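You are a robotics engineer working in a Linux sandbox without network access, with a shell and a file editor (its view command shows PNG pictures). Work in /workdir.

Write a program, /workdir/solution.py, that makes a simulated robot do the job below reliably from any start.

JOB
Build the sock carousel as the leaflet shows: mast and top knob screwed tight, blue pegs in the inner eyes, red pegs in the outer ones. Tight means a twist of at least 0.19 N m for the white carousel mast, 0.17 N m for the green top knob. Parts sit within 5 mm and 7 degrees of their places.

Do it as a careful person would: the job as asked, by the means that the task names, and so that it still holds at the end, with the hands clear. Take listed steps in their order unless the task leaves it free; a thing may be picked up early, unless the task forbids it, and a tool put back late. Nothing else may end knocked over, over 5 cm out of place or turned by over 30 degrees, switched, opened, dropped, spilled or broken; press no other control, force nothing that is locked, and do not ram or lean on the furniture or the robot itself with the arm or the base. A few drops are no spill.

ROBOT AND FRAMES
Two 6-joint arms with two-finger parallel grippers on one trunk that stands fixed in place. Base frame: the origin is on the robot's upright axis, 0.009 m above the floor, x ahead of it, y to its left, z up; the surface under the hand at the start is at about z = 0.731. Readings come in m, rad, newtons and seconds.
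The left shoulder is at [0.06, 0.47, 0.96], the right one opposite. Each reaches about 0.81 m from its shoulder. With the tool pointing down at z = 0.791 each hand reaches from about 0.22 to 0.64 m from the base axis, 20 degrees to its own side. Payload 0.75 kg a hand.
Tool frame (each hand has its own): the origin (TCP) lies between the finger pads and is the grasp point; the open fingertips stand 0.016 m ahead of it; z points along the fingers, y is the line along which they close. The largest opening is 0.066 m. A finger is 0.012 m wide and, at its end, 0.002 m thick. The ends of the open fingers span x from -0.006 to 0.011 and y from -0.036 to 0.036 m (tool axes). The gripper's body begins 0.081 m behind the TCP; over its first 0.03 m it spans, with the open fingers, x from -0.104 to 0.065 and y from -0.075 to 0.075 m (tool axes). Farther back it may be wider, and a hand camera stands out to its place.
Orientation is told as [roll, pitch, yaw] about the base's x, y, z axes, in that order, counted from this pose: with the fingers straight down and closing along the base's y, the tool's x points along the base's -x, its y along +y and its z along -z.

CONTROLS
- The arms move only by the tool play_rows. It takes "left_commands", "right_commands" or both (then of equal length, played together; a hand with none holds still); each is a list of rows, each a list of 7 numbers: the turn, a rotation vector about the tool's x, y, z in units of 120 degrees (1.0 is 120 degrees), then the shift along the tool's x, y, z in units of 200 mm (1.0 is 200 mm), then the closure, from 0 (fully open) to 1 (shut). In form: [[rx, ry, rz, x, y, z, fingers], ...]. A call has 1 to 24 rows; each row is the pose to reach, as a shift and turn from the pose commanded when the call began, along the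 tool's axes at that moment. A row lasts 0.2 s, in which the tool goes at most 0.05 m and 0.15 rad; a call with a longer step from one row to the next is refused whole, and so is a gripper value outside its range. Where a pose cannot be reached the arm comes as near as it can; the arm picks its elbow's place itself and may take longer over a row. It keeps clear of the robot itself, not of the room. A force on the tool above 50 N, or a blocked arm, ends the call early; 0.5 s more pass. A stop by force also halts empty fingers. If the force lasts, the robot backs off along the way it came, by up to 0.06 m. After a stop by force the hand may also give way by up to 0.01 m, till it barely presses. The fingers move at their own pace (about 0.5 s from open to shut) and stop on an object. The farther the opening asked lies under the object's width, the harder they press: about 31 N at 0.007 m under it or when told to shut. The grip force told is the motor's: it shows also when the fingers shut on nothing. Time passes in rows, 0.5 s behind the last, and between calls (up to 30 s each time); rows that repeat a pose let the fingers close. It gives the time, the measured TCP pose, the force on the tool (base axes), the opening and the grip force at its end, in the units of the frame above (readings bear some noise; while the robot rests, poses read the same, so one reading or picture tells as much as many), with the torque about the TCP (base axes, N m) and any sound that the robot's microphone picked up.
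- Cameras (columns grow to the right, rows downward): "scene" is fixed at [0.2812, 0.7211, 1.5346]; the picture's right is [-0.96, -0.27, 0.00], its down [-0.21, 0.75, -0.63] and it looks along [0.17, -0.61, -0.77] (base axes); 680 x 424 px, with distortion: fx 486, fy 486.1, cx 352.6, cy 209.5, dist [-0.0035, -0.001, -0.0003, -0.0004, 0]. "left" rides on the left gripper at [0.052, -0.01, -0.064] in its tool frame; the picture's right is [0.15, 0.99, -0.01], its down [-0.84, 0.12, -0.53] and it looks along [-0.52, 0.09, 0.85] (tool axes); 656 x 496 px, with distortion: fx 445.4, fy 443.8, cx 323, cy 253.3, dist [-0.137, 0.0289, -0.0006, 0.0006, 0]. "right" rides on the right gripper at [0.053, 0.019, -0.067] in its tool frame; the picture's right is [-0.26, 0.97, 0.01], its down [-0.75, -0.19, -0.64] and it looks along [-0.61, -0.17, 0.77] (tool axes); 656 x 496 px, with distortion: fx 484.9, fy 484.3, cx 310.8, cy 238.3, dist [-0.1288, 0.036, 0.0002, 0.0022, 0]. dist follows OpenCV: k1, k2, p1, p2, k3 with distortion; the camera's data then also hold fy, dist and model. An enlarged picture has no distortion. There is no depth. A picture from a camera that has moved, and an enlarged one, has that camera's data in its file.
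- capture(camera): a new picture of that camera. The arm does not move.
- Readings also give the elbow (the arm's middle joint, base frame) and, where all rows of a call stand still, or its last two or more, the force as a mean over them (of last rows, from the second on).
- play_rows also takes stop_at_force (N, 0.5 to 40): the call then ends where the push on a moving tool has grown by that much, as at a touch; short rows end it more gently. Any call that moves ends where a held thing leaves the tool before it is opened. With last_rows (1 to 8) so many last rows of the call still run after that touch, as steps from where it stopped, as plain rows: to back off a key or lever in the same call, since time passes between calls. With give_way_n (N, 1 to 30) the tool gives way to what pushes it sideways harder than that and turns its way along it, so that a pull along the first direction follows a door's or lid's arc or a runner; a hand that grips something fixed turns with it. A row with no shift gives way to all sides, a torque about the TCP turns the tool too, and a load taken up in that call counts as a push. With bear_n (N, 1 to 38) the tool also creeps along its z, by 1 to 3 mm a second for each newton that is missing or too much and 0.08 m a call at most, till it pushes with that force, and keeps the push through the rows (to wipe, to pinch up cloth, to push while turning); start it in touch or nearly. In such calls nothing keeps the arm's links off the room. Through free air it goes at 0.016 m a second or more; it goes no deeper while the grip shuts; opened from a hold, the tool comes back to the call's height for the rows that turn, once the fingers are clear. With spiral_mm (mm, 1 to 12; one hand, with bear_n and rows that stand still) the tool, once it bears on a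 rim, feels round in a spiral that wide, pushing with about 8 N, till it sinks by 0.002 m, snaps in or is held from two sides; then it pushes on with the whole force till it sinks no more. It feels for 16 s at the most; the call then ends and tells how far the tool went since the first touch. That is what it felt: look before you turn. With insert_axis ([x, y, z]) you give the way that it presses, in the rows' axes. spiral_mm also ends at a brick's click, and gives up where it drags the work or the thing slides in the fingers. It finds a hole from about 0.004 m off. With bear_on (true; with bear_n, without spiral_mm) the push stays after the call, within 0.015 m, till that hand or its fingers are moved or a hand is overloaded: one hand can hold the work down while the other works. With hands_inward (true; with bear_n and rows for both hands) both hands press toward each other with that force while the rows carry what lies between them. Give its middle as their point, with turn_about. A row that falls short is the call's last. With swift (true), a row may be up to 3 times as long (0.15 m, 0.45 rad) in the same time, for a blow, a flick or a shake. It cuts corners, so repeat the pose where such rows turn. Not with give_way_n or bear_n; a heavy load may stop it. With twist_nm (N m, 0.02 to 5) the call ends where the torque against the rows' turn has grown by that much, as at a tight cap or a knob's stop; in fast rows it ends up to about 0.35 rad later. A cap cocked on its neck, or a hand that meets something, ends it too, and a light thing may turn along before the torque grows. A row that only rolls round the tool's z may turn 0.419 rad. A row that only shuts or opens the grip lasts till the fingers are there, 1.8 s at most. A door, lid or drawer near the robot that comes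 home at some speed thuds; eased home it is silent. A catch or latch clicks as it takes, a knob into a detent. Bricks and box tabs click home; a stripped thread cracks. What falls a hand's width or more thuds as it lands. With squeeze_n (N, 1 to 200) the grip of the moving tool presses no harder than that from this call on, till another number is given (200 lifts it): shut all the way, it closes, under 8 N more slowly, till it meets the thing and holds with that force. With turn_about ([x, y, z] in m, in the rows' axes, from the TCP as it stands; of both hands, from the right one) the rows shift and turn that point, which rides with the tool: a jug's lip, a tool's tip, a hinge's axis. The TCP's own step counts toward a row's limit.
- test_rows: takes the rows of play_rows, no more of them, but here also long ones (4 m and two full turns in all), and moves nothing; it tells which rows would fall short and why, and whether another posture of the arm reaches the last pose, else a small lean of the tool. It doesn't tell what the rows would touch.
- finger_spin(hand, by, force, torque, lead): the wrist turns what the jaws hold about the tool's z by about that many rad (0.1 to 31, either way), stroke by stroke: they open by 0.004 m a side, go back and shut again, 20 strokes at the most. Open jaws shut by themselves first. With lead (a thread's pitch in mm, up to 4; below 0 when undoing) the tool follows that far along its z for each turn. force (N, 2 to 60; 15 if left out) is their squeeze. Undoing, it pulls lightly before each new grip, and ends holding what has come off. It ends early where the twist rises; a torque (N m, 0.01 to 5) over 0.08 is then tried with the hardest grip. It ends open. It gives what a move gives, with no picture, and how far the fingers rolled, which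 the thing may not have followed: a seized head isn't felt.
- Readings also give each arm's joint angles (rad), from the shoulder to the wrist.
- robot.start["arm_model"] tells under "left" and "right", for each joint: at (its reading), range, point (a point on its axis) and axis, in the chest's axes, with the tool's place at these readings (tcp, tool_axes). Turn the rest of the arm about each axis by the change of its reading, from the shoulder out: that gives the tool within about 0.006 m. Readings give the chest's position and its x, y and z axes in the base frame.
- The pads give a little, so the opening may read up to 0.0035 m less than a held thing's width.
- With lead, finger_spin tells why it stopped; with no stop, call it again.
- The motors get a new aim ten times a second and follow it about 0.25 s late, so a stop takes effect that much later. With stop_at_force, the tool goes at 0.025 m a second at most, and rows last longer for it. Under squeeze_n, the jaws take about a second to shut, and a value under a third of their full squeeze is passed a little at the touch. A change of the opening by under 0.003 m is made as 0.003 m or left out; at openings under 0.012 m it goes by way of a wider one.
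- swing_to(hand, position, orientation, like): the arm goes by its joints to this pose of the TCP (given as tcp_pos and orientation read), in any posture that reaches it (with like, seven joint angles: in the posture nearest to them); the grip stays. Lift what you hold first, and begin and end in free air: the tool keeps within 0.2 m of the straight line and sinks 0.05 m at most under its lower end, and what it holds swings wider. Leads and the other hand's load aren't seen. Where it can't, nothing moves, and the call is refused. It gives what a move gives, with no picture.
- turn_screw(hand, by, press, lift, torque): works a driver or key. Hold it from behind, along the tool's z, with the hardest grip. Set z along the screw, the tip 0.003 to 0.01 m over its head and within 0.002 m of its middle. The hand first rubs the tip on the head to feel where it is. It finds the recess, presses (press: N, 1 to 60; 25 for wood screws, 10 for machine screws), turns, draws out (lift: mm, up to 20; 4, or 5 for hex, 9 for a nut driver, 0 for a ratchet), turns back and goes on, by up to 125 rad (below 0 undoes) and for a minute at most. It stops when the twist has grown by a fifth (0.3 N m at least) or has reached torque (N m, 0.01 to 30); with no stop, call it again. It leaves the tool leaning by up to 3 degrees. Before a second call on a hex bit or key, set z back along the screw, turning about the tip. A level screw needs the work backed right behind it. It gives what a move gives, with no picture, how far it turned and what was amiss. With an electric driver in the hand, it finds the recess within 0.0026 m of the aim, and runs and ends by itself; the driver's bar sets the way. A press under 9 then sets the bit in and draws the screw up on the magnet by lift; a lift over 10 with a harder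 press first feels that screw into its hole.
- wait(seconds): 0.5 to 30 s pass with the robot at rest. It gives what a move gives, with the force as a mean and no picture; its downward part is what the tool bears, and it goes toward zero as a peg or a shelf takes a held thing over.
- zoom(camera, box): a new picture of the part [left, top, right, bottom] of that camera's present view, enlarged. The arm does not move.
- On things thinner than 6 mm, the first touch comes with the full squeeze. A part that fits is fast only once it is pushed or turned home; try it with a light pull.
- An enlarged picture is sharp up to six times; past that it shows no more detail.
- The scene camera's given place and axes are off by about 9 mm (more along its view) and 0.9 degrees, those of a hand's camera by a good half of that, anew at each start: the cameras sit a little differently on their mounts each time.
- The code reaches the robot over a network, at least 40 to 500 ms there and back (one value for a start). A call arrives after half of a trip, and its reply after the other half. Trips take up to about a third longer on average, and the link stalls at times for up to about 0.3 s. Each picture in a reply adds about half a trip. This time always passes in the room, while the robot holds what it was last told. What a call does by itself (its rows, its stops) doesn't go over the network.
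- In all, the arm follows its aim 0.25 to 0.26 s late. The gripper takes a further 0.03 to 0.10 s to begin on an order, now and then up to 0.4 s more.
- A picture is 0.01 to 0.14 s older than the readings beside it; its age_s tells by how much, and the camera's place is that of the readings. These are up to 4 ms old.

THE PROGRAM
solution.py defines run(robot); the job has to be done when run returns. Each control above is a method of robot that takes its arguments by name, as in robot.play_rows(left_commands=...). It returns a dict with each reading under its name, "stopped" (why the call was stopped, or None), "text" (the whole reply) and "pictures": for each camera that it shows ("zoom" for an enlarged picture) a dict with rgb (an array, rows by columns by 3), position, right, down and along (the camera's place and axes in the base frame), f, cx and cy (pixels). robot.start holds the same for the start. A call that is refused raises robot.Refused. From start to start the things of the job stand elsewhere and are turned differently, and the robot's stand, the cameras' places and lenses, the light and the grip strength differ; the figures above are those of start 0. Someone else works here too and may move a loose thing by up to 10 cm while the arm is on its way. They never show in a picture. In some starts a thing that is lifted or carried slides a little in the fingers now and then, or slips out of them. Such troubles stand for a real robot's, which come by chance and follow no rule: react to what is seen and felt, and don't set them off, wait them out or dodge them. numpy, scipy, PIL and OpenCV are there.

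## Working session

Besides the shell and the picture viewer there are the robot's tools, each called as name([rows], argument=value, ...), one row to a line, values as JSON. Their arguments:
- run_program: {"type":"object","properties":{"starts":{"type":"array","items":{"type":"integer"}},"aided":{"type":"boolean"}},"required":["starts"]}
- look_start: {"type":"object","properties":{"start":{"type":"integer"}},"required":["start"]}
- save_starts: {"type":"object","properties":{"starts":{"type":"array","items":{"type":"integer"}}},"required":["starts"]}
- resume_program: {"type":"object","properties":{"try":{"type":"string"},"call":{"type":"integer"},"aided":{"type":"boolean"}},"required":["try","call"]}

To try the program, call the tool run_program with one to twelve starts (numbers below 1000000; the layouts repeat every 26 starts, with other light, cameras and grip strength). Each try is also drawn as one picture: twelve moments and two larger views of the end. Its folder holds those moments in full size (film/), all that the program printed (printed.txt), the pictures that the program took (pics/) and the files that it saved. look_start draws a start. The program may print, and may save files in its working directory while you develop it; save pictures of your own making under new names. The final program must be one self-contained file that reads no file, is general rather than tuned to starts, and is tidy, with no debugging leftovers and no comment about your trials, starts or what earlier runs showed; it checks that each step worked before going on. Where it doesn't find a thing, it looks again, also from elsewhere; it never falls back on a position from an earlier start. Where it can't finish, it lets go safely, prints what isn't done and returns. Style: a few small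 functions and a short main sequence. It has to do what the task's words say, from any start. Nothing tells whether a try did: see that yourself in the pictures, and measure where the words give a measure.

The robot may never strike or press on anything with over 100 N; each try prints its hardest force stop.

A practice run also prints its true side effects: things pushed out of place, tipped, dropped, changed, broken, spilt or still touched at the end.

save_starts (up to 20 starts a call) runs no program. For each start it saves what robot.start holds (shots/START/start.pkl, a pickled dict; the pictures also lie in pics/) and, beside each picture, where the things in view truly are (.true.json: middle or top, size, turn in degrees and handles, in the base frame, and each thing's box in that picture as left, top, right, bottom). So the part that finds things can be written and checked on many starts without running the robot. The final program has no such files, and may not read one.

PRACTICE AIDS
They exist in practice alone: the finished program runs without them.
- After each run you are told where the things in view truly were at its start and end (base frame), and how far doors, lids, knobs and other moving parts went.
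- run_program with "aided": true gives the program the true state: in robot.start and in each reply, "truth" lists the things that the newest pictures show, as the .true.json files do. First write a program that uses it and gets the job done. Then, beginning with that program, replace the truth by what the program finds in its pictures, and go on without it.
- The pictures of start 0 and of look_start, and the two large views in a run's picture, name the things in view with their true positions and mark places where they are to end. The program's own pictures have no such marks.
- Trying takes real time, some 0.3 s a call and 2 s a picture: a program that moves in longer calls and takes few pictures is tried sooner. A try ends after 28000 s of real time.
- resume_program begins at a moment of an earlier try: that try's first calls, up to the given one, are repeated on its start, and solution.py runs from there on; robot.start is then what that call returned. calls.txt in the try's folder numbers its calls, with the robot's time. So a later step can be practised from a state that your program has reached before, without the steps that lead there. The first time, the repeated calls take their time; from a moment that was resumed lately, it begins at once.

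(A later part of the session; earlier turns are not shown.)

```bash
cd /workdir; ls; cat dev/leanx.py; wc -l src/*
```

```text
cache
ckpt
dev
old
pics
runs
shots
solution.py
src
start0
tools
view
"from 052_start221 call 557: finish the job traced; lean some pegs on purpose to test the straightening"
import sys; sys.path[:0]=['/workdir/dev','/workdir/tools']
import tracer,lib,knobx; from lib import *; from tracer import log,S
def state(robot,n):
    b,h,k=knobx.setup(robot,n); b.loose=[x for x in pickle.load(open(f'/workdir/cache/p{n}','rb'))[0].loose if x.shape is PEG]
    displace(b.built,shift((k.point()-b.foot.point())*[1,1,0]))
    for st in STEPS[:5]:
        for seat in free_seats(b,st): b.built.append(b.model(st).at(seat.base.place(seat.pose)))
    return b,h
def true_tilt(p):
    o=[t for t in S.truth if 'peg' in t['name']]; a=[t for t in S.truth if t['name'].endswith('l arm')]; c=p.point(z=35.7)
    near=lambda o:min(o,key=lambda t:norm(t['centre']-c))['tilt'] if o else -1
    return near(o),near(a)
def run(robot):
    R=tracer.Proxy(robot); S.t=robot.start['t']; b,h=state(R,221)
    h.slide(shift(60*MM*Z)@h.tool); lib.take_stock(b,STEPS[5])
    knob=b.built[-1]; lib.screw_home(b,knob,Seat(knob,np.eye(4)),2)
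    _lb=lib.look_back; _ph=lib.press_home; count=[0]
    def lb(b,h,st,p):
        _lb(b,h,st,p); s=b.not_home[p]
        o='z%.1f lean%s true %.1f arm %.1f'%((p.pose-s.base.place(s.pose))[2,3]*1000,(s.base.pose[:3,:3].T@lib.lean(p,s)/DEG)[:2].round(1),*true_tilt(p)); log('LEAN',o); print(o,end='; ')
    lib.look_back=lb
    def ph(b,st,p,s):
        _ph(b,st,p,s); count[0]+=1; way={2:Y,4:X,6:-Y,7:unit(X+Y)}.get(count[0])
        if way is not None:
            v=s.base.pose[:3,:3]@way*10*DEG; m=lib.plan_lead(b,[p],PRESS_GRIPS,np.eye(4)[None],v); lib.approach(b,m); lib.shut_on(m.hand,m.width)
            M=about(p.point(z=56),frame(rot(v))); m.hand.slide(M@m.hand.tool); lib.let_go(m.hand); print('SPOIL',end=' '); lb(b,m.hand,st,p); _ph(b,st,p,s)
        print(p.colour)
    lib.press_home=ph
    Bench.__init__=lambda s,r:s.__dict__.update(b.__dict__); lib.get_bearings=lambda b:None; lib.raise_hands=lambda b:None; b.patience=3
    lib.run(R); tracer.verdict()
  134 src/10_geometry.py
   68 src/20_picture.py
  132 src/30_shapes.py
   45 src/32_parts.py
   47 src/33_job.py
  110 src/35_fit.py
   93 src/40_calibrate.py
  170 src/45_find.py
  139 src/50_hand.py
  153 src/55_bench.py
  185 src/60_stock.py
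  181 src/65_plan.py
  356 src/70_act.py
   88 src/90_main.py
 1901 total
```

```bash
cd /workdir; cat > solution.py <<'E'
import sys; sys.path[:0]=['/workdir/dev']
def run(robot):
    import leanx
    leanx.run(robot)
E
cat src/70_act.py src/90_main.py
```

```text
# ---------------------------------------------------------------- handling the parts

def approach(bench, move):
    """Brings the open fingers round the body, which is measured anew on the way."""
    if move.cost == np.inf:
        raise Failed("no hand can get at the part")
    hand, body, planned = move.hand, move.body, move.body.pose
    hand.opening = min(move.width + PLAY, OPEN)
    go_to(bench, hand, move.pose @ shift(-STAND_OFF * Z))
    for back in (25 * MM, 0):
        with contextlib.suppress(Failed if body is bench.other(hand).load else ()):
            (locate_carousel if body in bench.built else locate)(bench, body, [hand.capture()])
        goal = spun_like(body.pose, planned, keyed=body.shape in (HUB, ARM)) @ inv(planned) @ move.pose
        if not back:
            hand.settle(goal @ shift(-24 * MM * Z), 0.6 * MM + 0.1 * (hand.opening - move.width), PAD)
        hand.slide(goal @ shift(-back * Z))
    if not hand.settle(goal, 1.2 * MM, PAD):
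        raise Failed("something is in the fingers' way")


def shut_on(hand, width, squeeze=200):
    hand.grip(0, squeeze_n=squeeze)
    if not -6 * MM < hand.gap - width < 3 * MM:
        raise Failed("the fingers did not close on the part")


def let_go(hand):
    """Opens the fingers a little and draws them back."""
    hand.load = None
    hand.press(0)
    hand.grip(hand.gap + PLAY)
    hand.slide(hand.tool @ shift(-STAND_OFF * 0.7 * Z))


def check_load(bench, hand):
    """Measures how the part lies in the fingers, where it mostly swings about their line; returns the picture."""
    picture, part, swing = hand.capture(), hand.load, np.pad(abs(hand.hold[1, :3]), (0, 4))
    slack = np.array([0.025, 0.025, 0.5 if part.shape is PEG else 0.025, 1.5 * MM, 1.5 * MM, 1.5 * MM, 0])
    try:
        locate(bench, part, [picture], apply(hand.tool, PAD), tuple(slack + 0.05 * swing))
    except Failed:
        locate(bench, part, [picture], apply(hand.tool, PAD), tuple(slack + 0.25 * swing))
    hand.hold = inv(hand.tool) @ part.pose
    return picture


def watch_load(bench, hand, point):
    """Pictures by the other hand, shifted so that both hands agree on where the part is gripped."""
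    pictures = look_around(bench, bench.other(hand), point, 2, 55 * DEG)
    check_load(bench, hand)
    locate(bench, hand.load, pictures, apply(hand.tool, PAD))
    mismatch = shift(apply(hand.tool, PAD) - apply(hand.load.pose @ inv(hand.hold), PAD))
    for picture in pictures:
        picture.camera = mismatch @ picture.camera
        displace(picture.covers, mismatch)
    displace([hand.load], mismatch)
    hand.hold = inv(hand.tool) @ hand.load.pose
    return pictures


def measure_seat(bench, move, step):
    """Measures the held part and the seat in the same pictures; returns the seat as seen."""
    hand, seat = move.hand, move.body
    pictures = [check_load(bench, hand)]
    point = entry(seat, step, hand.load)
    if not shows_well(bench, pictures[0], seat.base, point):
        pictures = watch_load(bench, hand, point)
    return seat._replace(base=locate_carousel(bench, seat.base, pictures))


def has_entered(bench, move, step, left):
    """In doubt it goes by the height left to the hand. A peg is never drawn back: it would pull the carousel over."""
    try:
        seat, part = measure_seat(bench, move, step), move.hand.load
    except Failed:
        return left < 3 * MM or step.shape is PEG
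    aside, left = norm(part.to_local(entry(seat, step, part))[:2]), (part.pose - resting_pose(seat, step, part))[2, 3]
    return aside < np.clip(0.3 * step.depth, 3.5 * MM, 8 * MM) and left < max(3.5 * MM, 0.45 * step.depth)


def take(bench, move):
    hand = move.hand
    approach(bench, move)
    hold = inv(hand.tool) @ move.body.pose
    shut_on(hand, move.width)
    hand.load, hand.hold, hand.width = move.body, hold, move.width


def set_down(bench, hand, pose):
    lower(hand, pose)
    hand.load.pose = hand.tool @ hand.hold
    bench.loose.append(hand.load)
    let_go(hand)


def is_deep_on_rim(part, tray):
    return np.sum(part.shape.lofts[0].distance(part.to_local(tray.to_world(RIM))) < -3 * MM) > 40


def came_along(hand, tray):
    picture = hand.capture()
    return stands_out(tray.at(shift(LIFT * Z) @ tray.pose), picture, hand.load) > stands_out(tray, picture, hand.load) + 0.2


def pick_up(bench, move):
    take(bench, move)
    hand, gripped = move.hand, move.hand.tool
    trays = [tray for tray in bench.trays if is_deep_on_rim(move.body, tray)]
    bench.loose.remove(move.body)
    hand.slide(shift(LIFT * Z) @ gripped)
    if any(came_along(hand, tray) for tray in trays):
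        set_down(bench, hand, gripped)
        raise Jammed("the part is stuck fast on its tray")
    check_load(bench, hand)


def hand_over(bench, giver, step):
    offer, move = plan_hand_over(bench, giver, step)
    go_to(bench, giver, offer)
    giver.load.pose = offer @ giver.hold
    take(bench, move)
    let_go(giver)
    check_load(bench, move.hand)


def lower(hand, goal):
    """Goes down to the goal in short steps for as long as nothing stops it; returns the height left."""
    left = hand.tool[2, 3] - goal[2, 3]
    while left > 0.8 * MM:
        hand.slide(shift(max(left - 11 * MM, -1.5 * MM) * Z) @ goal, 6 * MM)
        before, left = left, hand.tool[2, 3] - goal[2, 3]
        if before - left < 0.8 * MM:
            break
    return left


def line_up(bench, move, step, nudge):
    """Holds the part just over its seat; returns the tool's pose with the part in it."""
    hand, part = move.hand, move.hand.load
    for tolerance in (3, 3, 3.5, 4, 5, 6):
        goal = shift(nudge) @ resting_pose(measure_seat(bench, move, step), step, part) @ inv(hand.hold)
        above, tip = shift((step.depth * part.scale + 4 * MM) * Z) @ goal, hand.hold[:3, 3]
        miss = apply(above, tip) - apply(hand.tool, tip)
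        if norm(miss) < tolerance * MM and norm(rotvec(inv(above) @ hand.tool)) < tolerance * DEG:
            hand.settle(above, 0.7 * MM, tip)
            return goal
        if norm(miss[:2]) > 6 * MM:
            hand.slide(shift(max(-miss[2], 0) * Z) @ above)
        hand.slide(above)
        if not hand.settle(above, 1.8 * MM, tip):
            break
    raise Failed("the part would not line up with its seat")


def look_back(bench, hand, step, part):
    """Checks a part that has just been let go; in doubt it looks from more sides."""
    seat = bench.not_home[part]
    if not (shows_seated(bench, step, seat, part, hand.capture()) or look_into(bench, step, seat, part)):
        raise Failed("the part did not stay in its seat")


def choose_seat(bench, hand, step):
    """The move that puts the hand's load on; where there is none, the other hand takes the load over."""
    for _ in range(3):
        move = turn_to_suit(bench, lambda: plan_put(bench, hand, step, hand.hold, hand.width))
        if move.cost < np.inf:
            return move
        hand_over(bench, hand, step)
        hand = bench.other(hand)
    raise Failed("no seat is within reach")


def put_on(bench, move, step):
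    hand, part, depth = move.hand, move.hand.load, step.depth * bench.foot.scale
    go_to(bench, hand, shift((depth + HOVER) * Z) @ move.pose)
    for nudge in np.array([0 * X, 0 * X, X, -X, Y, -Y]) * 1.8 * MM:
        goal = line_up(bench, move, step, apply(turn(Z, heading(move.pose[:3, 1]) + np.pi / 2), nudge))
        if has_entered(bench, move, step, lower(hand, goal)):
            break
        hand.slide(shift((depth + 8 * MM) * Z) @ goal)
    else:
        raise Failed("the part would not go in")
    part.pose = resting_pose(move.body, step, part)
    bench.build_in(part, move.body)
    let_go(hand)
    look_back(bench, hand, step, part)


def put_down(bench, hand):
    pose = plan_put_down(bench, hand)
    go_to(bench, hand, shift(LIFT * Z) @ pose)
    set_down(bench, hand, pose)


def spin_carousel(bench, angle):
    move = plan_spin(bench, angle)
    hand = move.hand
    approach(bench, move)
    hand.grip(move.width + 3 * MM)
    spins = arc(bench, angle, 4 + int(abs(angle) / 0.07))
    arrived = hand.follow(inverse(hand.side, spins @ hand.tool))
    displace(bench.built, spins[-1])
    let_go(hand)
    locate_carousel(bench, move.body, [hand.capture()])
    if not arrived:
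        raise Failed("the carousel would not turn")


def turn_to_suit(bench, plan):
    """Turns the carousel where that helps the move much; returns the move."""
    angle = best_spin(bench, plan)
    if angle:
        spin_carousel(bench, angle)
    return plan()


def drag_foot(bench, move, way):
    hand, most = move.hand, np.array([0.2, 0.03, 0.03, 0.08, 0.1, 0.05])
    approach(bench, move)
    shut_on(hand, move.width)
    for goal in inverse(hand.side, shift(np.outer(np.r_[eased(3 + int(norm(way) / 0.015)), 1, 1], way)) @ hand.tool):
        before = hand.tool
        hand.follow(np.linspace(hand.goal, goal, 4)[1:])
        if hand.gap < move.width - 7 * MM:
            break
        hand.trim = np.clip(hand.trim + 0.6 * (goal - hand.joints), -most, most)
        displace(bench.built, shift((hand.tool - before)[:3, 3] * [1, 1, 0]))
    let_go(hand)
    locate_carousel(bench, bench.foot, [hand.capture()])


def bring_foot_in_reach(bench):
    for _ in range(3):
        way, gain = best_stand(bench)
        move = plan_lead(bench, [bench.foot], DRAG_GRIPS, shift(np.outer([0, 0.5, 1], way))) if gain > 0.6 else NO_MOVE
        if move.cost < np.inf:
            drag_foot(bench, move, way)


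# ---------------------------------------------------------------- screwing and pressing home

SCREW_GRIPS = {MAST: (133, 34 * MM), KNOB: (17, 29 * MM)}
PITCH, STROKE, ROLL = 1.25 * MM, 5.4, np.eye(6)[5]
FULL_TWIST, LEAST_TWIST = 0.41, 0.3


def screw_pose(hand, part, roll):
    centre = part.point(z=SCREW_GRIPS[part.shape][0]) + PAD * Z
    return shift(centre) @ turn(Z, heading(centre - SHOULDER[hand.side])) @ frame(DOWN) @ turn(Z, roll)


def regrip(bench, hand, part, roll, squeeze):
    """Rolls the open hand back, centres it on the part and grips again."""
    width = SCREW_GRIPS[part.shape][1] * part.scale
    hand.press(0)
    hand.grip(width + PLAY)
    hand.follow([hand.goal + ROLL * share * (roll - hand.goal[5]) for share in np.linspace(0, 1, 4)])
    hand.anchor()
    hand.settle(screw_pose(hand, locate_carousel(bench, part, [hand.capture()]), roll), 0.8 * MM, PAD * Z)
    hand.press(0)
    shut_on(hand, width, squeeze)


def run_down(hand):
    """One light stroke; returns whether the part still ran freely."""
    hand.press(11)
    return hand.follow(hand.goal + np.outer(np.linspace(0, STROKE, 41)[1:], ROLL), twist_nm=0.12)


def pull_tight(hand):
    """Twists in small steps, bearing down so that the foot does not turn along; returns the greatest twist.

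    It ends early if the fingers slide down, since their tips would jam in the knob's flange.
    """
    height, twists, most = hand.tool[2, 3], [0, 0], 0
    for force, count in ((11, 40), (20, 25)):
        hand.press(force)
        for q in hand.goal + np.outer(np.arange(1, count + 1) * 0.015, ROLL):
            hand.follow([q] * 3)
            twists.append(hand.read("ft_torque")[2])
            most = max(most, np.mean(twists[-3:]))
            if most > FULL_TWIST or hand.tool[2, 3] < height - 4 * MM:
                return most
    return most


def screw_home(bench, part, seat, strokes=16):
    bring_foot_in_reach(bench)
    hand = bench.nearest_hand(bench.foot.point())
    approach(bench, Move(0, hand, part, screw_pose(hand, part, -STROKE / 2), SCREW_GRIPS[part.shape][1] * part.scale))
    for _ in range(strokes):
        regrip(bench, hand, part, -STROKE / 2, 16)
        ran_freely = run_down(hand)
        left = (part.pose - seat.base.place(seat.pose))[2, 3]
        displace([part], shift(-min(left, PITCH * (hand.joints[5] + STROKE / 2) / (2 * np.pi)) * Z))
        if not ran_freely:
            break
    regrip(bench, hand, part, -0.5, 200)
    is_tight = pull_tight(hand) > LEAST_TWIST
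    let_go(hand)
    hand.slide(shift(30 * MM * Z) @ hand.tool)
    if not is_tight or not sits_in(locate_carousel(bench, part, [hand.capture()]), seat.base.place(seat.pose)):
        raise Failed("the part did not screw down tight")


def droop(seat, forces):
    """How an arm tilts under a push on its eye: first within its play, then by bending."""
    return about(seat.base.point(z=8), turn(seat.base.pose[:3, 1], np.interp(forces, [0, 3, 36], [0.5, 4, 13]) * DEG))


def bear_on(hand, seat, level, force, sense=1):
    """Pushes along the eye on the way down (1) or up (-1), with the hand tilted like the arm; returns how far it sank."""
    pose, way, before = droop(seat, force) @ level, -droop(seat, force)[:3, :3] @ seat.base.axis, hand.tool
    hand.press(sense * force, sense * way, shift((before - pose)[:3, 3] @ way * way) @ pose)
    return (hand.tool - before)[:3, 3] @ way


def push_in(hand, seat, level, most):
    """Pushes harder whenever the peg stops sinking, up to that force, and eases off again."""
    force = 3
    while force <= most and not hand.stopped and norm(hand.read("force")) < 43 and (level - hand.tool)[2, 3] < 45 * MM:
        force += 3 * (bear_on(hand, seat, level, force) < 1.5 * MM)
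    for share in (0.5, 0.2, 0.05, 0):
        bear_on(hand, seat, level, share * force, sense=-1)


def lean(peg, seat):
    return np.cross(unit(seat.base.axis + Z), peg.axis)


def plan_press(bench, peg, seat, to_right_it):
    return plan_lead(bench, [peg], PRESS_GRIPS, droop(seat, [0, 15]) @ shift(-15 * MM * Z), to_right_it * lean(peg, seat))


def press_home(bench, step, peg, seat):
    """The eye grips the peg: it is pushed in as gently as will do, and then set straight."""
    for tries in range(6):
        is_down = (peg.pose - seat.base.place(seat.pose))[2, 3] < 2.6 * MM
        if is_down and norm(lean(peg, seat)) < (3.5 + 0.2 * (tries + bench.setbacks)) * DEG:
            return
        move = turn_to_suit(bench, lambda: plan_press(bench, peg, seat, is_down or tries > 0))
        approach(bench, move)
        hand, home = move.hand, spun_like(seat.base.place(seat.pose), peg.pose, keyed=False)
        level = home @ inv(peg.pose) @ hand.tool
        shut_on(hand, move.width)
        if is_down:
            hand.slide(about(peg.point(z=56), turn(lean(peg, seat), -1.2)) @ hand.tool)
        else:
            bench.peg_force = min(bench.peg_force + 6 * (tries > 0), 36)
            push_in(hand, seat, level, bench.peg_force)
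        peg.pose = home
        let_go(hand)
        look_back(bench, hand, step, peg)
    raise Failed("the peg would not go home")


# ---------------------------------------------------------------- the job

def is_done(bench, step):
    return len(of_kind(bench.built, step)) == COUNT[step.shape] and not of_kind(bench.not_home, step)


def fetch(bench, step):
    """Picks up a part for this step; returns the hand that holds it."""
    if not of_kind(bench.loose, step):
        raise Failed("a part is not to be found")
    if step.shape is MAST:
        bring_foot_in_reach(bench)
    for part in of_kind(bench.loose, step):
        if part.share < (0.45 if part.upright else 1):
            inspect(bench, part)
    centre_holders(bench)
    move = turn_to_suit(bench, lambda: plan_transfer(bench, step))
    pick_up(bench, move)
    return move.hand


def advance(bench, step):
    """Puts the step's next part on or, if that is done, brings it home."""
    if not bench.not_home:
        return put_on(bench, choose_seat(bench, bench.holder() or fetch(bench, step), step), step)
    part, seat = next(iter(bench.not_home.items()))
    if step.shape is PEG:
        press_home(bench, step, part, seat)
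    elif step.shape in SCREW_GRIPS:
        screw_home(bench, part, seat)
    part.pose = resting_pose(bench.not_home.pop(part), step._replace(rise=0), part)


def retighten(bench):
    """Pressing the pegs in may turn the mast back a little; a twist on the knob goes through both threads."""
    knob = next(part for part in bench.built if part.shape is KNOB)
    screw_home(bench, knob, Seat(knob, np.eye(4)), strokes=0)


def free_hands(bench, keep_load):
    for hand in bench.hands:
        if hand.holds() and not hand.stopped:
            if not keep_load:
                put_down(bench, hand)
        elif hand.load or clearance(bench, hand, hand.joints, hand.gap) < 15 * MM:
            let_go(hand)


def persist(bench, action, step=None):
    """Does it; after a setback in a step it frees the hands and looks at everything again, then it tries anew."""
    for bench.setbacks in itertools.count():
        try:
            if bench.setbacks and step:
                free_hands(bench, keep_load=bench.setbacks % 2 == 1)
                take_stock(bench, step)
            return action()
        except bench.errors as error:
            print(f"Setback ({step.name if step else 'finding the parts'}): {error}")
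            bench.patience -= 1
            if bench.setbacks == 6 or not bench.patience or isinstance(error, Jammed):
                raise


def raise_hands(bench):
    for hand in bench.hands:
        hand.travel(np.linspace(hand.goal, hand.goal - [0, 0.25, 0, 0, 0, 0], 9))


def run(robot):
    bench = Bench(robot)
    try:
        raise_hands(bench)
        persist(bench, lambda: get_bearings(bench))
        for step in STEPS:
            while not is_done(bench, step):
                persist(bench, lambda: advance(bench, step), step)
        persist(bench, lambda: retighten(bench), STEPS[-1])
        print("The carousel is built.")
    except bench.errors as error:
        left = [step.name for step in STEPS if not is_done(bench, step)] + ["the last check of tightness"]
        print(f"Giving up: {error}. Not done: {', '.join(left)}.")
        with contextlib.suppress(*bench.errors):
            free_hands(bench, keep_load=False)
    for hand in bench.hands:
        with contextlib.suppress(*bench.errors):
            park(bench, hand)
```

resume_program(try="052_start221", call=557, aided=true)

```text
start 221: the program ran to its end; ended at 3692 s after 1246 calls; force stops 0; side effects: none; picture: runs/055_start221/film.png
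truly, at the start (base frame, m): weighted carousel foot middle [0.427, 0.046, 0.769], turned -55.0 degrees; black thrust collar middle [0.516, 0.27, 0.755], turned -47.0 degrees; green square hub middle [0.576, -0.13, 0.764], turned -68.0 degrees; white carousel arm middle [0.284, 0.287, 0.765], turned 92.0 degrees; blue swivel peg middle [0.382, -0.14, 0.788], turned -79.0 degrees; red swivel peg middle [0.473, -0.168, 0.788], turned 103.0 degrees; white carousel arm middle [0.336, 0.293, 0.765], turned 91.0 degrees; blue swivel peg middle [0.49, -0.256, 0.788], turned 22.0 degrees; red swivel peg middle [0.408, -0.272, 0.788], turned -78.0 degrees; white carousel arm middle [0.374, 0.281, 0.767], turned 91.0 degrees; blue swivel peg middle [0.474, -0.102, 0.784], turned 17.0 degrees; red swivel peg middle [0.482, -0.212, 0.788], turned -79.0 degrees; white carousel arm middle [0.425, 0.305, 0.767], turned 110.0 degrees; blue swivel peg middle [0.391, -0.184, 0.788], turned -90.0 degrees; red swivel peg middle [0.399, -0.228, 0.788], turned -75.0 degrees; white carousel mast middle [0.522, -0.314, 0.762], turned -179.0 degrees
truly, at the end (base frame, m): weighted carousel foot middle [0.295, 0.065, 0.769], turned -54.0 degrees; green square hub middle [0.296, 0.065, 0.926], turned -53.0 degrees; white carousel arm middle [0.252, 0.123, 0.932], turned 127.0 degrees; blue swivel peg middle [0.381, -0.14, 0.788], turned -79.0 degrees; red swivel peg middle [0.472, -0.168, 0.788], turned 103.0 degrees; white carousel arm middle [0.238, 0.021, 0.932], turned -143.0 degrees; blue swivel peg middle [0.338, 0.009, 0.926], turned 1.0 degrees; red swivel peg middle [0.406, -0.271, 0.788], turned -78.0 degrees; white carousel arm middle [0.353, 0.109, 0.932], turned 37.0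 degrees; blue swivel peg middle [0.239, 0.023, 0.926], turned 9.0 degrees; red swivel peg middle [0.481, -0.212, 0.788], turned -79.0 degrees; white carousel arm middle [0.339, 0.007, 0.932], turned -53.0 degrees; blue swivel peg middle [0.254, 0.12, 0.928], turned 69.0 degrees; red swivel peg middle [0.398, -0.228, 0.788], turned -75.0 degrees; white carousel mast middle [0.295, 0.065, 0.869], turned 176.0 degrees; green top knob middle [0.295, 0.065, 0.961], turned -173.0 degrees
z16.8 lean[ 0.2 -4.2] true 3.0 arm 2.0; z14.6 lean[1.3 1.8] true 3.0 arm 2.0; z7.7 lean[ 4.1 -2.6] true 6.0 arm 2.0; z8.0 lean[-1.8  7.3] true 9.0 arm 2.0; z9.3 lean[-1.2  7.8] true 9.0 arm 2.0; z9.2 lean[-1.1  7.9] true 9.0 arm 2.0; z10.3 lean[-0.4  8.3] true 9.0 arm 2.0; Setback (blue pegs): the peg would not go home
z6.4 lean[-1.5  5.8] true 7.0 arm 2.0; z10.4 lean[-0.4  7. ] true 8.0 arm 2.0; z2.4 lean[-1.1  7.5] true 8.0 arm 2.0; z1.6 lean[-1.   0.1] true 1.0 arm 2.0; blue
z16.1 lean[-0.5 -1.7] true 2.0 arm 2.0; z1.6 lean[ 5.4 -0.8] true 6.0 arm 2.0; z1.6 lean[3.4 0.3] true 4.0 arm 2.0; SPOIL z2.3 lean[3.3 7.7] true 9.0 arm 2.0; z1.5 lean[0.6 0.4] true 2.0 arm 2.0; blue
z4.9 lean[0.4 1. ] true 2.0 arm 2.0; z3.1 lean[-0.5  7.4] true 8.0 arm 2.0; z4.8 lean[0.9 5.4] true 9.0 arm 2.0; z4.7 lean[0.7 6.9] true 8.0 arm 2.0; z3.7 lean[0.8 6.4] true 8.0 arm 2.0; z5.9 lean[1.2 5.9] true 8.0 arm 2.0; z4.5 lean[0.4 7. ] true 8.0 arm 2.0; Setback (blue pegs): the peg would not go home
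blue
SPOIL z1.7 lean[5.6 1.2] true 7.0 arm 2.0; z1.7 lean[3.8 0.6] true 4.0 arm 2.0; z1.5 lean[ 2.3 -0.4] true 3.0 arm 2.0; blue
z3.0 lean[0.9 7. ] true 9.0 arm 2.0; z4.0 lean[0.5 6.6] true 8.0 arm 2.0; z4.6 lean[0.1 6.9] true 9.0 arm 2.0; z6.5 lean[-0.4  6.4] true 8.0 arm 2.0; z3.3 lean[-0.3  7.2] true 9.0 arm 2.0; z4.1 lean[-0.   5.5] true 8.0 arm 2.0; Setback (blue pegs): the peg would not go home
Giving up: the peg would not go home. Not done: blue pegs, red pegs, the last check of tightness.
```

```bash
cd /workdir; cp /tmp/solution_v4.py solution.py; ls runs/055_start221; wc -l runs/055_start221/log.txt; cat dev/tracer.py 2>/dev/null || cat tools/tracer.py; grep -n "LEAN\|press_home\|push_in\|plan_press\|plan_lead" runs/055_start221/log.txt | cut -c1-200 | head -90
```

```text
calls.txt
ck
film
film.png
fits
log.txt
pics
printed.txt
solution.py
survey0079.pkl
survey0427.pkl
survey0979.pkl
truths.pkl
866 runs/055_start221/log.txt
"development wrapper: logs to log.txt, overlays to fits/, checkpoints to ck/ ; resume via RESUME file lookup by time"
import os,sys,time,pickle,glob,traceback
SRC=os.environ.get('SRC')
import lib; from lib import *
F=open('log.txt','w'); os.makedirs('fits',exist_ok=True); os.makedirs('ck',exist_ok=True)
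class S: n=0; t=0; truth=[]; bench=None; depth=0; t0=time.time()
def log(*a): print('%4d %6.1f'%(S.n,S.t),' '*S.depth+' '.join(map(str,a)),file=F,flush=True)
class Proxy:
    def __init__(s,r): s._r=r; s.start=r.start; s.Refused=r.Refused
    def __getattr__(s,k):
        def f(**kw):
            S.n+=1
            if time.time()-S.t0>6500: raise Stop
            try: r=getattr(s._r,k)(**kw)
            except s.Refused as e: log('REFUSED',k,str(e)[:300]); raise
            S.t=r.get('t',S.t)
            if k=='capture': S.truth=[t for t in r.get('truth',[]) if 'centre' in t]; TR[S.n]=S.truth
            else:
                ex=' '.join(l for l in r['text'].split('\n') if not l.startswith(('left','right','chest','t:','stops so far')))
                if r['stopped'] or 'heard' in ex or ex.strip(): log('NOTE',k,ex[:200] or r['stopped'])
            return r
        return f
def mm(v): return '('+' '.join('%.1f'%x for x in np.ravel(v)*1000)+')'
def dg(v): return '<'+' '.join('%.1f'%x for x in np.ravel(v)/DEG)+'>'
def wrapf(name,pre=None,post=None):
    f=getattr(lib,name)
    def g(*a,**k):
        x=pre(*a,**k) if pre else ''
        if x is not None: log(name,x)
        S.depth+=1
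        try: r=f(*a,**k)
        except Failed as e:
            if not hasattr(e,'seen'): e.seen=1; log('FAILED in',name,e)
            raise
        finally: S.depth-=1
        if post: log(name,'->',post(r,*a,**k))
        return r
    setattr(lib,name,g)
def terr(b):
    o=[true_body(t,b.scale) for t in S.truth if t['name'] in KINDS and KINDS[t['name']][:2]==(b.shape,b.colour)]
    if not o: return 'no truth' if S.truth else ''
    z=[v[2] for v in KINDS.values() if v[0] is b.shape][0]; x=(b.shape.low+b.shape.high)[0]/2/MM
    return 'err'+mm(min((b.point(x,0,z)-t.point(x,0,z) for t in o),key=norm))
_fit=lib.fit
def fit2(bodies,pics,others=(),*a,_f=None,**k):
    p0=bodies[0].pose.copy(); c0=bodies[0].core; m=(_f or _fit)(bodies,pics,others,*a,**k); b=bodies[0]
    if len(pics)<=3 and sname(b)!='?' and S.t>120:
        log('fit',sname(b)+('x%d'%len(bodies) if len(bodies)>1 else '')+('/%dp'%len(pics) if len(pics)>1 else ''),'%.2f'%getattr(m,'share',m),mm(b.core-c0),dg(rotvec(b.pose@inv(p0))),terr(b))
        for i,p in enumerate(pics):
            if not hasattr(p,'marks'): p.marks={}; p.fn='fits/%04d_%d.jpg'%(S.n,i)
            p.marks[b.shape,len(bodies)>1]=np.vstack([p.project(x.to_world(x.shape.edges[outline(x,p,[*bodies,*others,*p.covers])[0][::2],0])) for x in bodies])
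            im=p.rgb[...,::-1].copy()
            for (_,many),us in p.marks.items():
                for u in us: cv2.circle(im,tuple(np.round(u*16).astype(int).tolist()),12,(255,255,0) if many else (255,0,255),-1,cv2.LINE_AA,4)
            cv2.imwrite(p.fn,im)
    return m
lib.fit=fit2
_best=lib.best_fit
def best2(*a):
    lib.fit=_fit
    try: return fit2(*a,_f=_best)
    finally: lib.fit=fit2
lib.best_fit=best2
def mv(m):
    if m.cost==np.inf: return 'none'
    return '%s cost %.1f at %s tilt %.0f q%s'%(m.hand.side,m.cost,mm(m.pose[:3,3]),angle_between(m.pose[:3,2],-Z)/DEG,inverse(m.hand.side,m.pose))
def hs(h): return 'F%s T%s gap %.1f'%(h.read('force'),h.read('ft_torque'),h.gap*1000)
def stock(b): return 'foot %s scale %.3f '%(mm(b.foot.point()),b.foot.scale)+' '.join('%s%s/%.0f/%.2f'%(sname(x),mm(x.core),angle_between(x.axis,Z)/DEG,x.share) for x in b.loose)
wrapf('approach',lambda b,m:(sname(m.body) if m.body else '')+' '+mv(m),lambda r,b,m:hs(m.hand))
wrapf('shut_on',lambda *a:None,lambda r,h,w,*a:'w %.1f '%(w*1000)+hs(h))
wrapf('line_up',lambda b,m,st,n:mv(m)+' nudge'+mm(n),lambda r,b,m,st,n:'off'+mm((m.hand.tool@m.hand.hold-r@m.hand.hold)[:3,3]))
wrapf('lower',lambda *a:None,lambda r,h,g:'left %.1f off%s %s '%(r*1000,mm((h.tool@h.hold-g@h.hold)[:3,3]),dg(rotvec(h.tool@inv(g))))+hs(h))
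wrapf('has_entered',lambda *a:None,lambda r,*a:str(r))
wrapf('run_down',lambda *a:None,lambda r,h:'%s roll %.2f '%(r,h.joints[5])+hs(h))
wrapf('pull_tight',lambda *a:None,lambda r,h:'%s roll %.2f '%(r,h.joints[5])+hs(h))
wrapf('best_stand',lambda *a:None,lambda r,b:'%s -> %s gain %.2f'%(mm(b.foot.point()),mm(r[0]),r[1]))
wrapf('inspect',lambda b,p:sname(p)+mm(p.core),lambda r,b,p:mm(p.core)+str(p.axis)+terr(p))
for n in('get_bearings','take_stock'): wrapf(n,None,lambda r,b,*a:stock(b))
for n in('put_down','free_hands','spin_carousel','screw_home','press_home','put_on','hand_over','look_into','drag_foot','watch_load'):
    if hasattr(lib,n): wrapf(n)
def push2(h,seat,pose,most,_f=lib.push_in):
    o=[]; p=h.press
    def g(f,*a): r=p(f,*a); o.append('%d/%.0f:%.1f'%(f,h.read('force')[2],1000*(h.tool-pose)[2,3])); return r
    h.press=g
    try: _f(h,seat,pose,most)
    finally: del h.press
    log('push',*o,mm(seat.base.pose[:3,:3].T@(h.tool-pose)[:3,3]),dg(seat.base.pose[:3,:3].T@rotvec(h.tool@inv(pose))))
lib.push_in=push2
wrapf('is_in_seat',lambda *a:None,lambda r,b,st,s,p,P:'%s rel%s tilt %.1f'%(r,mm(apply(inv(s.base.place(s.pose)),p.core)-p.shape.core*p.scale),angle_between(s.base.place(s.pose)[:3,2],p.axis)/DEG))
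_settle=Hand.settle
def settle2(h,pose,tolerance=MM,point=0*Z):
    e=[]; f=h.follow; err=lambda:apply(h.tool,point)-apply(pose,point); e.append(err())
    def g(*a,**k): r=f(*a,**k); e.append(err()); SET.append((h.side,a[0][-1],h.trim.copy(),h.joints,inverse(h.side,h.aim)+h.offsets)); return r
    SET.append((h.side,None,None,h.joints,inverse(h.side,h.aim)+h.offsets))
    h.follow=g
    try: ok=_settle(h,pose,tolerance,point)
    finally: del h.follow
    if len(e)>4: log('settle %.1f'%(tolerance*1000),' '.join('%.1f'%(norm(x)*1000) for x in e),mm(e[-1]))
    return ok
SET=[]; Hand.settle=settle2
Bench.__getstate__=lambda s:{k:v for k,v in s.__dict__.items() if k!='errors'}
def ck(b,*a,**k):
    pickle.dump(b,open('ck/%.1f.pkl'%S.t,'wb')); return 'CKPT '+(a[-1].name if a and isinstance(a[-1],Step) else '')+' real %.0f'%(time.time()-S.t0)
wrapf('advance',ck)
_survey=lib.survey
def survey2(b):
    P=_survey(b)
    if b.built: pickle.dump((b,P),open('survey%04d.pkl'%S.n,'wb'))
    return P
lib.survey=survey2
def keep(name):
    f=getattr(lib,name)
    def g(*a):
        poses=[(x,x.pose) for x in a[0].bodies()]
        try: return f(*a)
        except Failed:
            pickle.dump((name,a,poses,S.truth),open('fail%04d.pkl'%S.n,'wb')); raise
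    setattr(lib,name,g)
for n in('locate','locate_carousel'): keep(n)
TR={}
def verdict():
    pickle.dump(TR,open('truths.pkl','wb'))
    log('TILTS',*['%s %.0f'%(t['name'][:1]+t['name'].split()[-1],t['tilt']) for t in S.truth if t['name'] in KINDS and t['centre'][2]>.85])
class Stop(Exception): pass
def run(robot,resume=None,upto=None,stop=99):
    _f=lib.free_hands; S.fails=0
    def fh(*a,**k):
        S.fails+=1
        if S.fails>=stop: raise Stop
        return _f(*a,**k)
    lib.free_hands=fh
    R=Proxy(robot); S.t=robot.start['t']
    if upto:
        _d=lib.is_done; lib.is_done=lambda b,st:_d(b,st) or [s.name for s in STEPS].index(st.name)>=upto
    try:
        if S.t>0:
            b=pickle.load(open(min(glob.glob('/workdir/%s/ck/*'%resume),key=lambda f:abs(float(f.split('/')[-1][:-4])-S.t)),'rb')); b.errors=(Failed,robot.Refused)
            rep=dict(robot.start) if 'left_orientation' in robot.start else b.hands[0].reply
            for h in b.hands: h.robot=R; h.reply=rep
            Bench.__init__=lambda s,r:s.__dict__.update(b.__dict__)
            b.__dict__.setdefault('peg_force',18); b.__dict__.setdefault('patience',14); [h.__dict__.setdefault('stopped',None) for h in b.hands]
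            lib.get_bearings=lambda b:None; lib.raise_hands=lambda b:None
        lib.run(R)
    except Stop: pass
    except Exception: log(traceback.format_exc()); print(traceback.format_exc()[-600:])
    verdict()
    import resource; log('END real %.0f cpu %.0f rss %d'%(time.time()-S.t0,time.process_time(),resource.getrusage(0).ru_maxrss/1024))
145: 175 1626.4   LEAN z16.8 lean[ 0.2 -4.2] true 3.0 arm 2.0
147: 175 1626.4  press_home 
164: 198 1672.0   LEAN z14.6 lean[1.3 1.8] true 3.0 arm 2.0
181: 224 1713.7   LEAN z7.7 lean[ 4.1 -2.6] true 6.0 arm 2.0
198: 256 1771.8   LEAN z8.0 lean[-1.8  7.3] true 9.0 arm 2.0
215: 286 1819.2   LEAN z9.3 lean[-1.2  7.8] true 9.0 arm 2.0
232: 318 1873.5   LEAN z9.2 lean[-1.1  7.9] true 9.0 arm 2.0
249: 347 1918.3   LEAN z10.3 lean[-0.4  8.3] true 9.0 arm 2.0
250: 347 1918.3   FAILED in press_home the peg would not go home
347: 473 2226.4  press_home 
364: 504 2307.1   LEAN z6.4 lean[-1.5  5.8] true 7.0 arm 2.0
381: 534 2356.6   LEAN z10.4 lean[-0.4  7. ] true 8.0 arm 2.0
398: 566 2411.7   LEAN z2.4 lean[-1.1  7.5] true 8.0 arm 2.0
414: 580 2435.7   LEAN z1.6 lean[-1.   0.1] true 1.0 arm 2.0
445: 614 2498.2   LEAN z16.1 lean[-0.5 -1.7] true 2.0 arm 2.0
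447: 614 2498.2  press_home 
464: 648 2552.3   LEAN z1.6 lean[ 5.4 -0.8] true 6.0 arm 2.0
480: 662 2585.8   LEAN z1.6 lean[3.4 0.3] true 4.0 arm 2.0
496: 678 2622.7  LEAN z2.3 lean[3.3 7.7] true 9.0 arm 2.0
497: 678 2622.7  press_home 
513: 690 2644.8   LEAN z1.5 lean[0.6 0.4] true 2.0 arm 2.0
546: 724 2711.0   LEAN z4.9 lean[0.4 1. ] true 2.0 arm 2.0
548: 724 2711.0  press_home 
565: 756 2770.8   LEAN z3.1 lean[-0.5  7.4] true 8.0 arm 2.0
582: 784 2818.9   LEAN z4.8 lean[0.9 5.4] true 9.0 arm 2.0
599: 813 2864.9   LEAN z4.7 lean[0.7 6.9] true 8.0 arm 2.0
616: 843 2911.1   LEAN z3.7 lean[0.8 6.4] true 8.0 arm 2.0
633: 873 2960.2   LEAN z5.9 lean[1.2 5.9] true 8.0 arm 2.0
650: 903 3009.5   LEAN z4.5 lean[0.4 7. ] true 8.0 arm 2.0
651: 903 3009.5   FAILED in press_home the peg would not go home
708:1024 3297.8  press_home 
710:1024 3297.8  press_home 
726:1038 3342.8  LEAN z1.7 lean[5.6 1.2] true 7.0 arm 2.0
727:1038 3342.8  press_home 
743:1052 3365.9   LEAN z1.7 lean[3.8 0.6] true 4.0 arm 2.0
759:1065 3387.7   LEAN z1.5 lean[ 2.3 -0.4] true 3.0 arm 2.0
761:1065 3387.7  press_home 
778:1096 3437.0   LEAN z3.0 lean[0.9 7. ] true 9.0 arm 2.0
795:1125 3484.4   LEAN z4.0 lean[0.5 6.6] true 8.0 arm 2.0
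812:1154 3533.2   LEAN z4.6 lean[0.1 6.9] true 9.0 arm 2.0
829:1184 3582.8   LEAN z6.5 lean[-0.4  6.4] true 8.0 arm 2.0
846:1214 3631.9   LEAN z3.3 lean[-0.3  7.2] true 9.0 arm 2.0
863:1243 3680.5   LEAN z4.1 lean[-0.   5.5] true 8.0 arm 2.0
864:1243 3680.5   FAILED in press_home the peg would not go home
```

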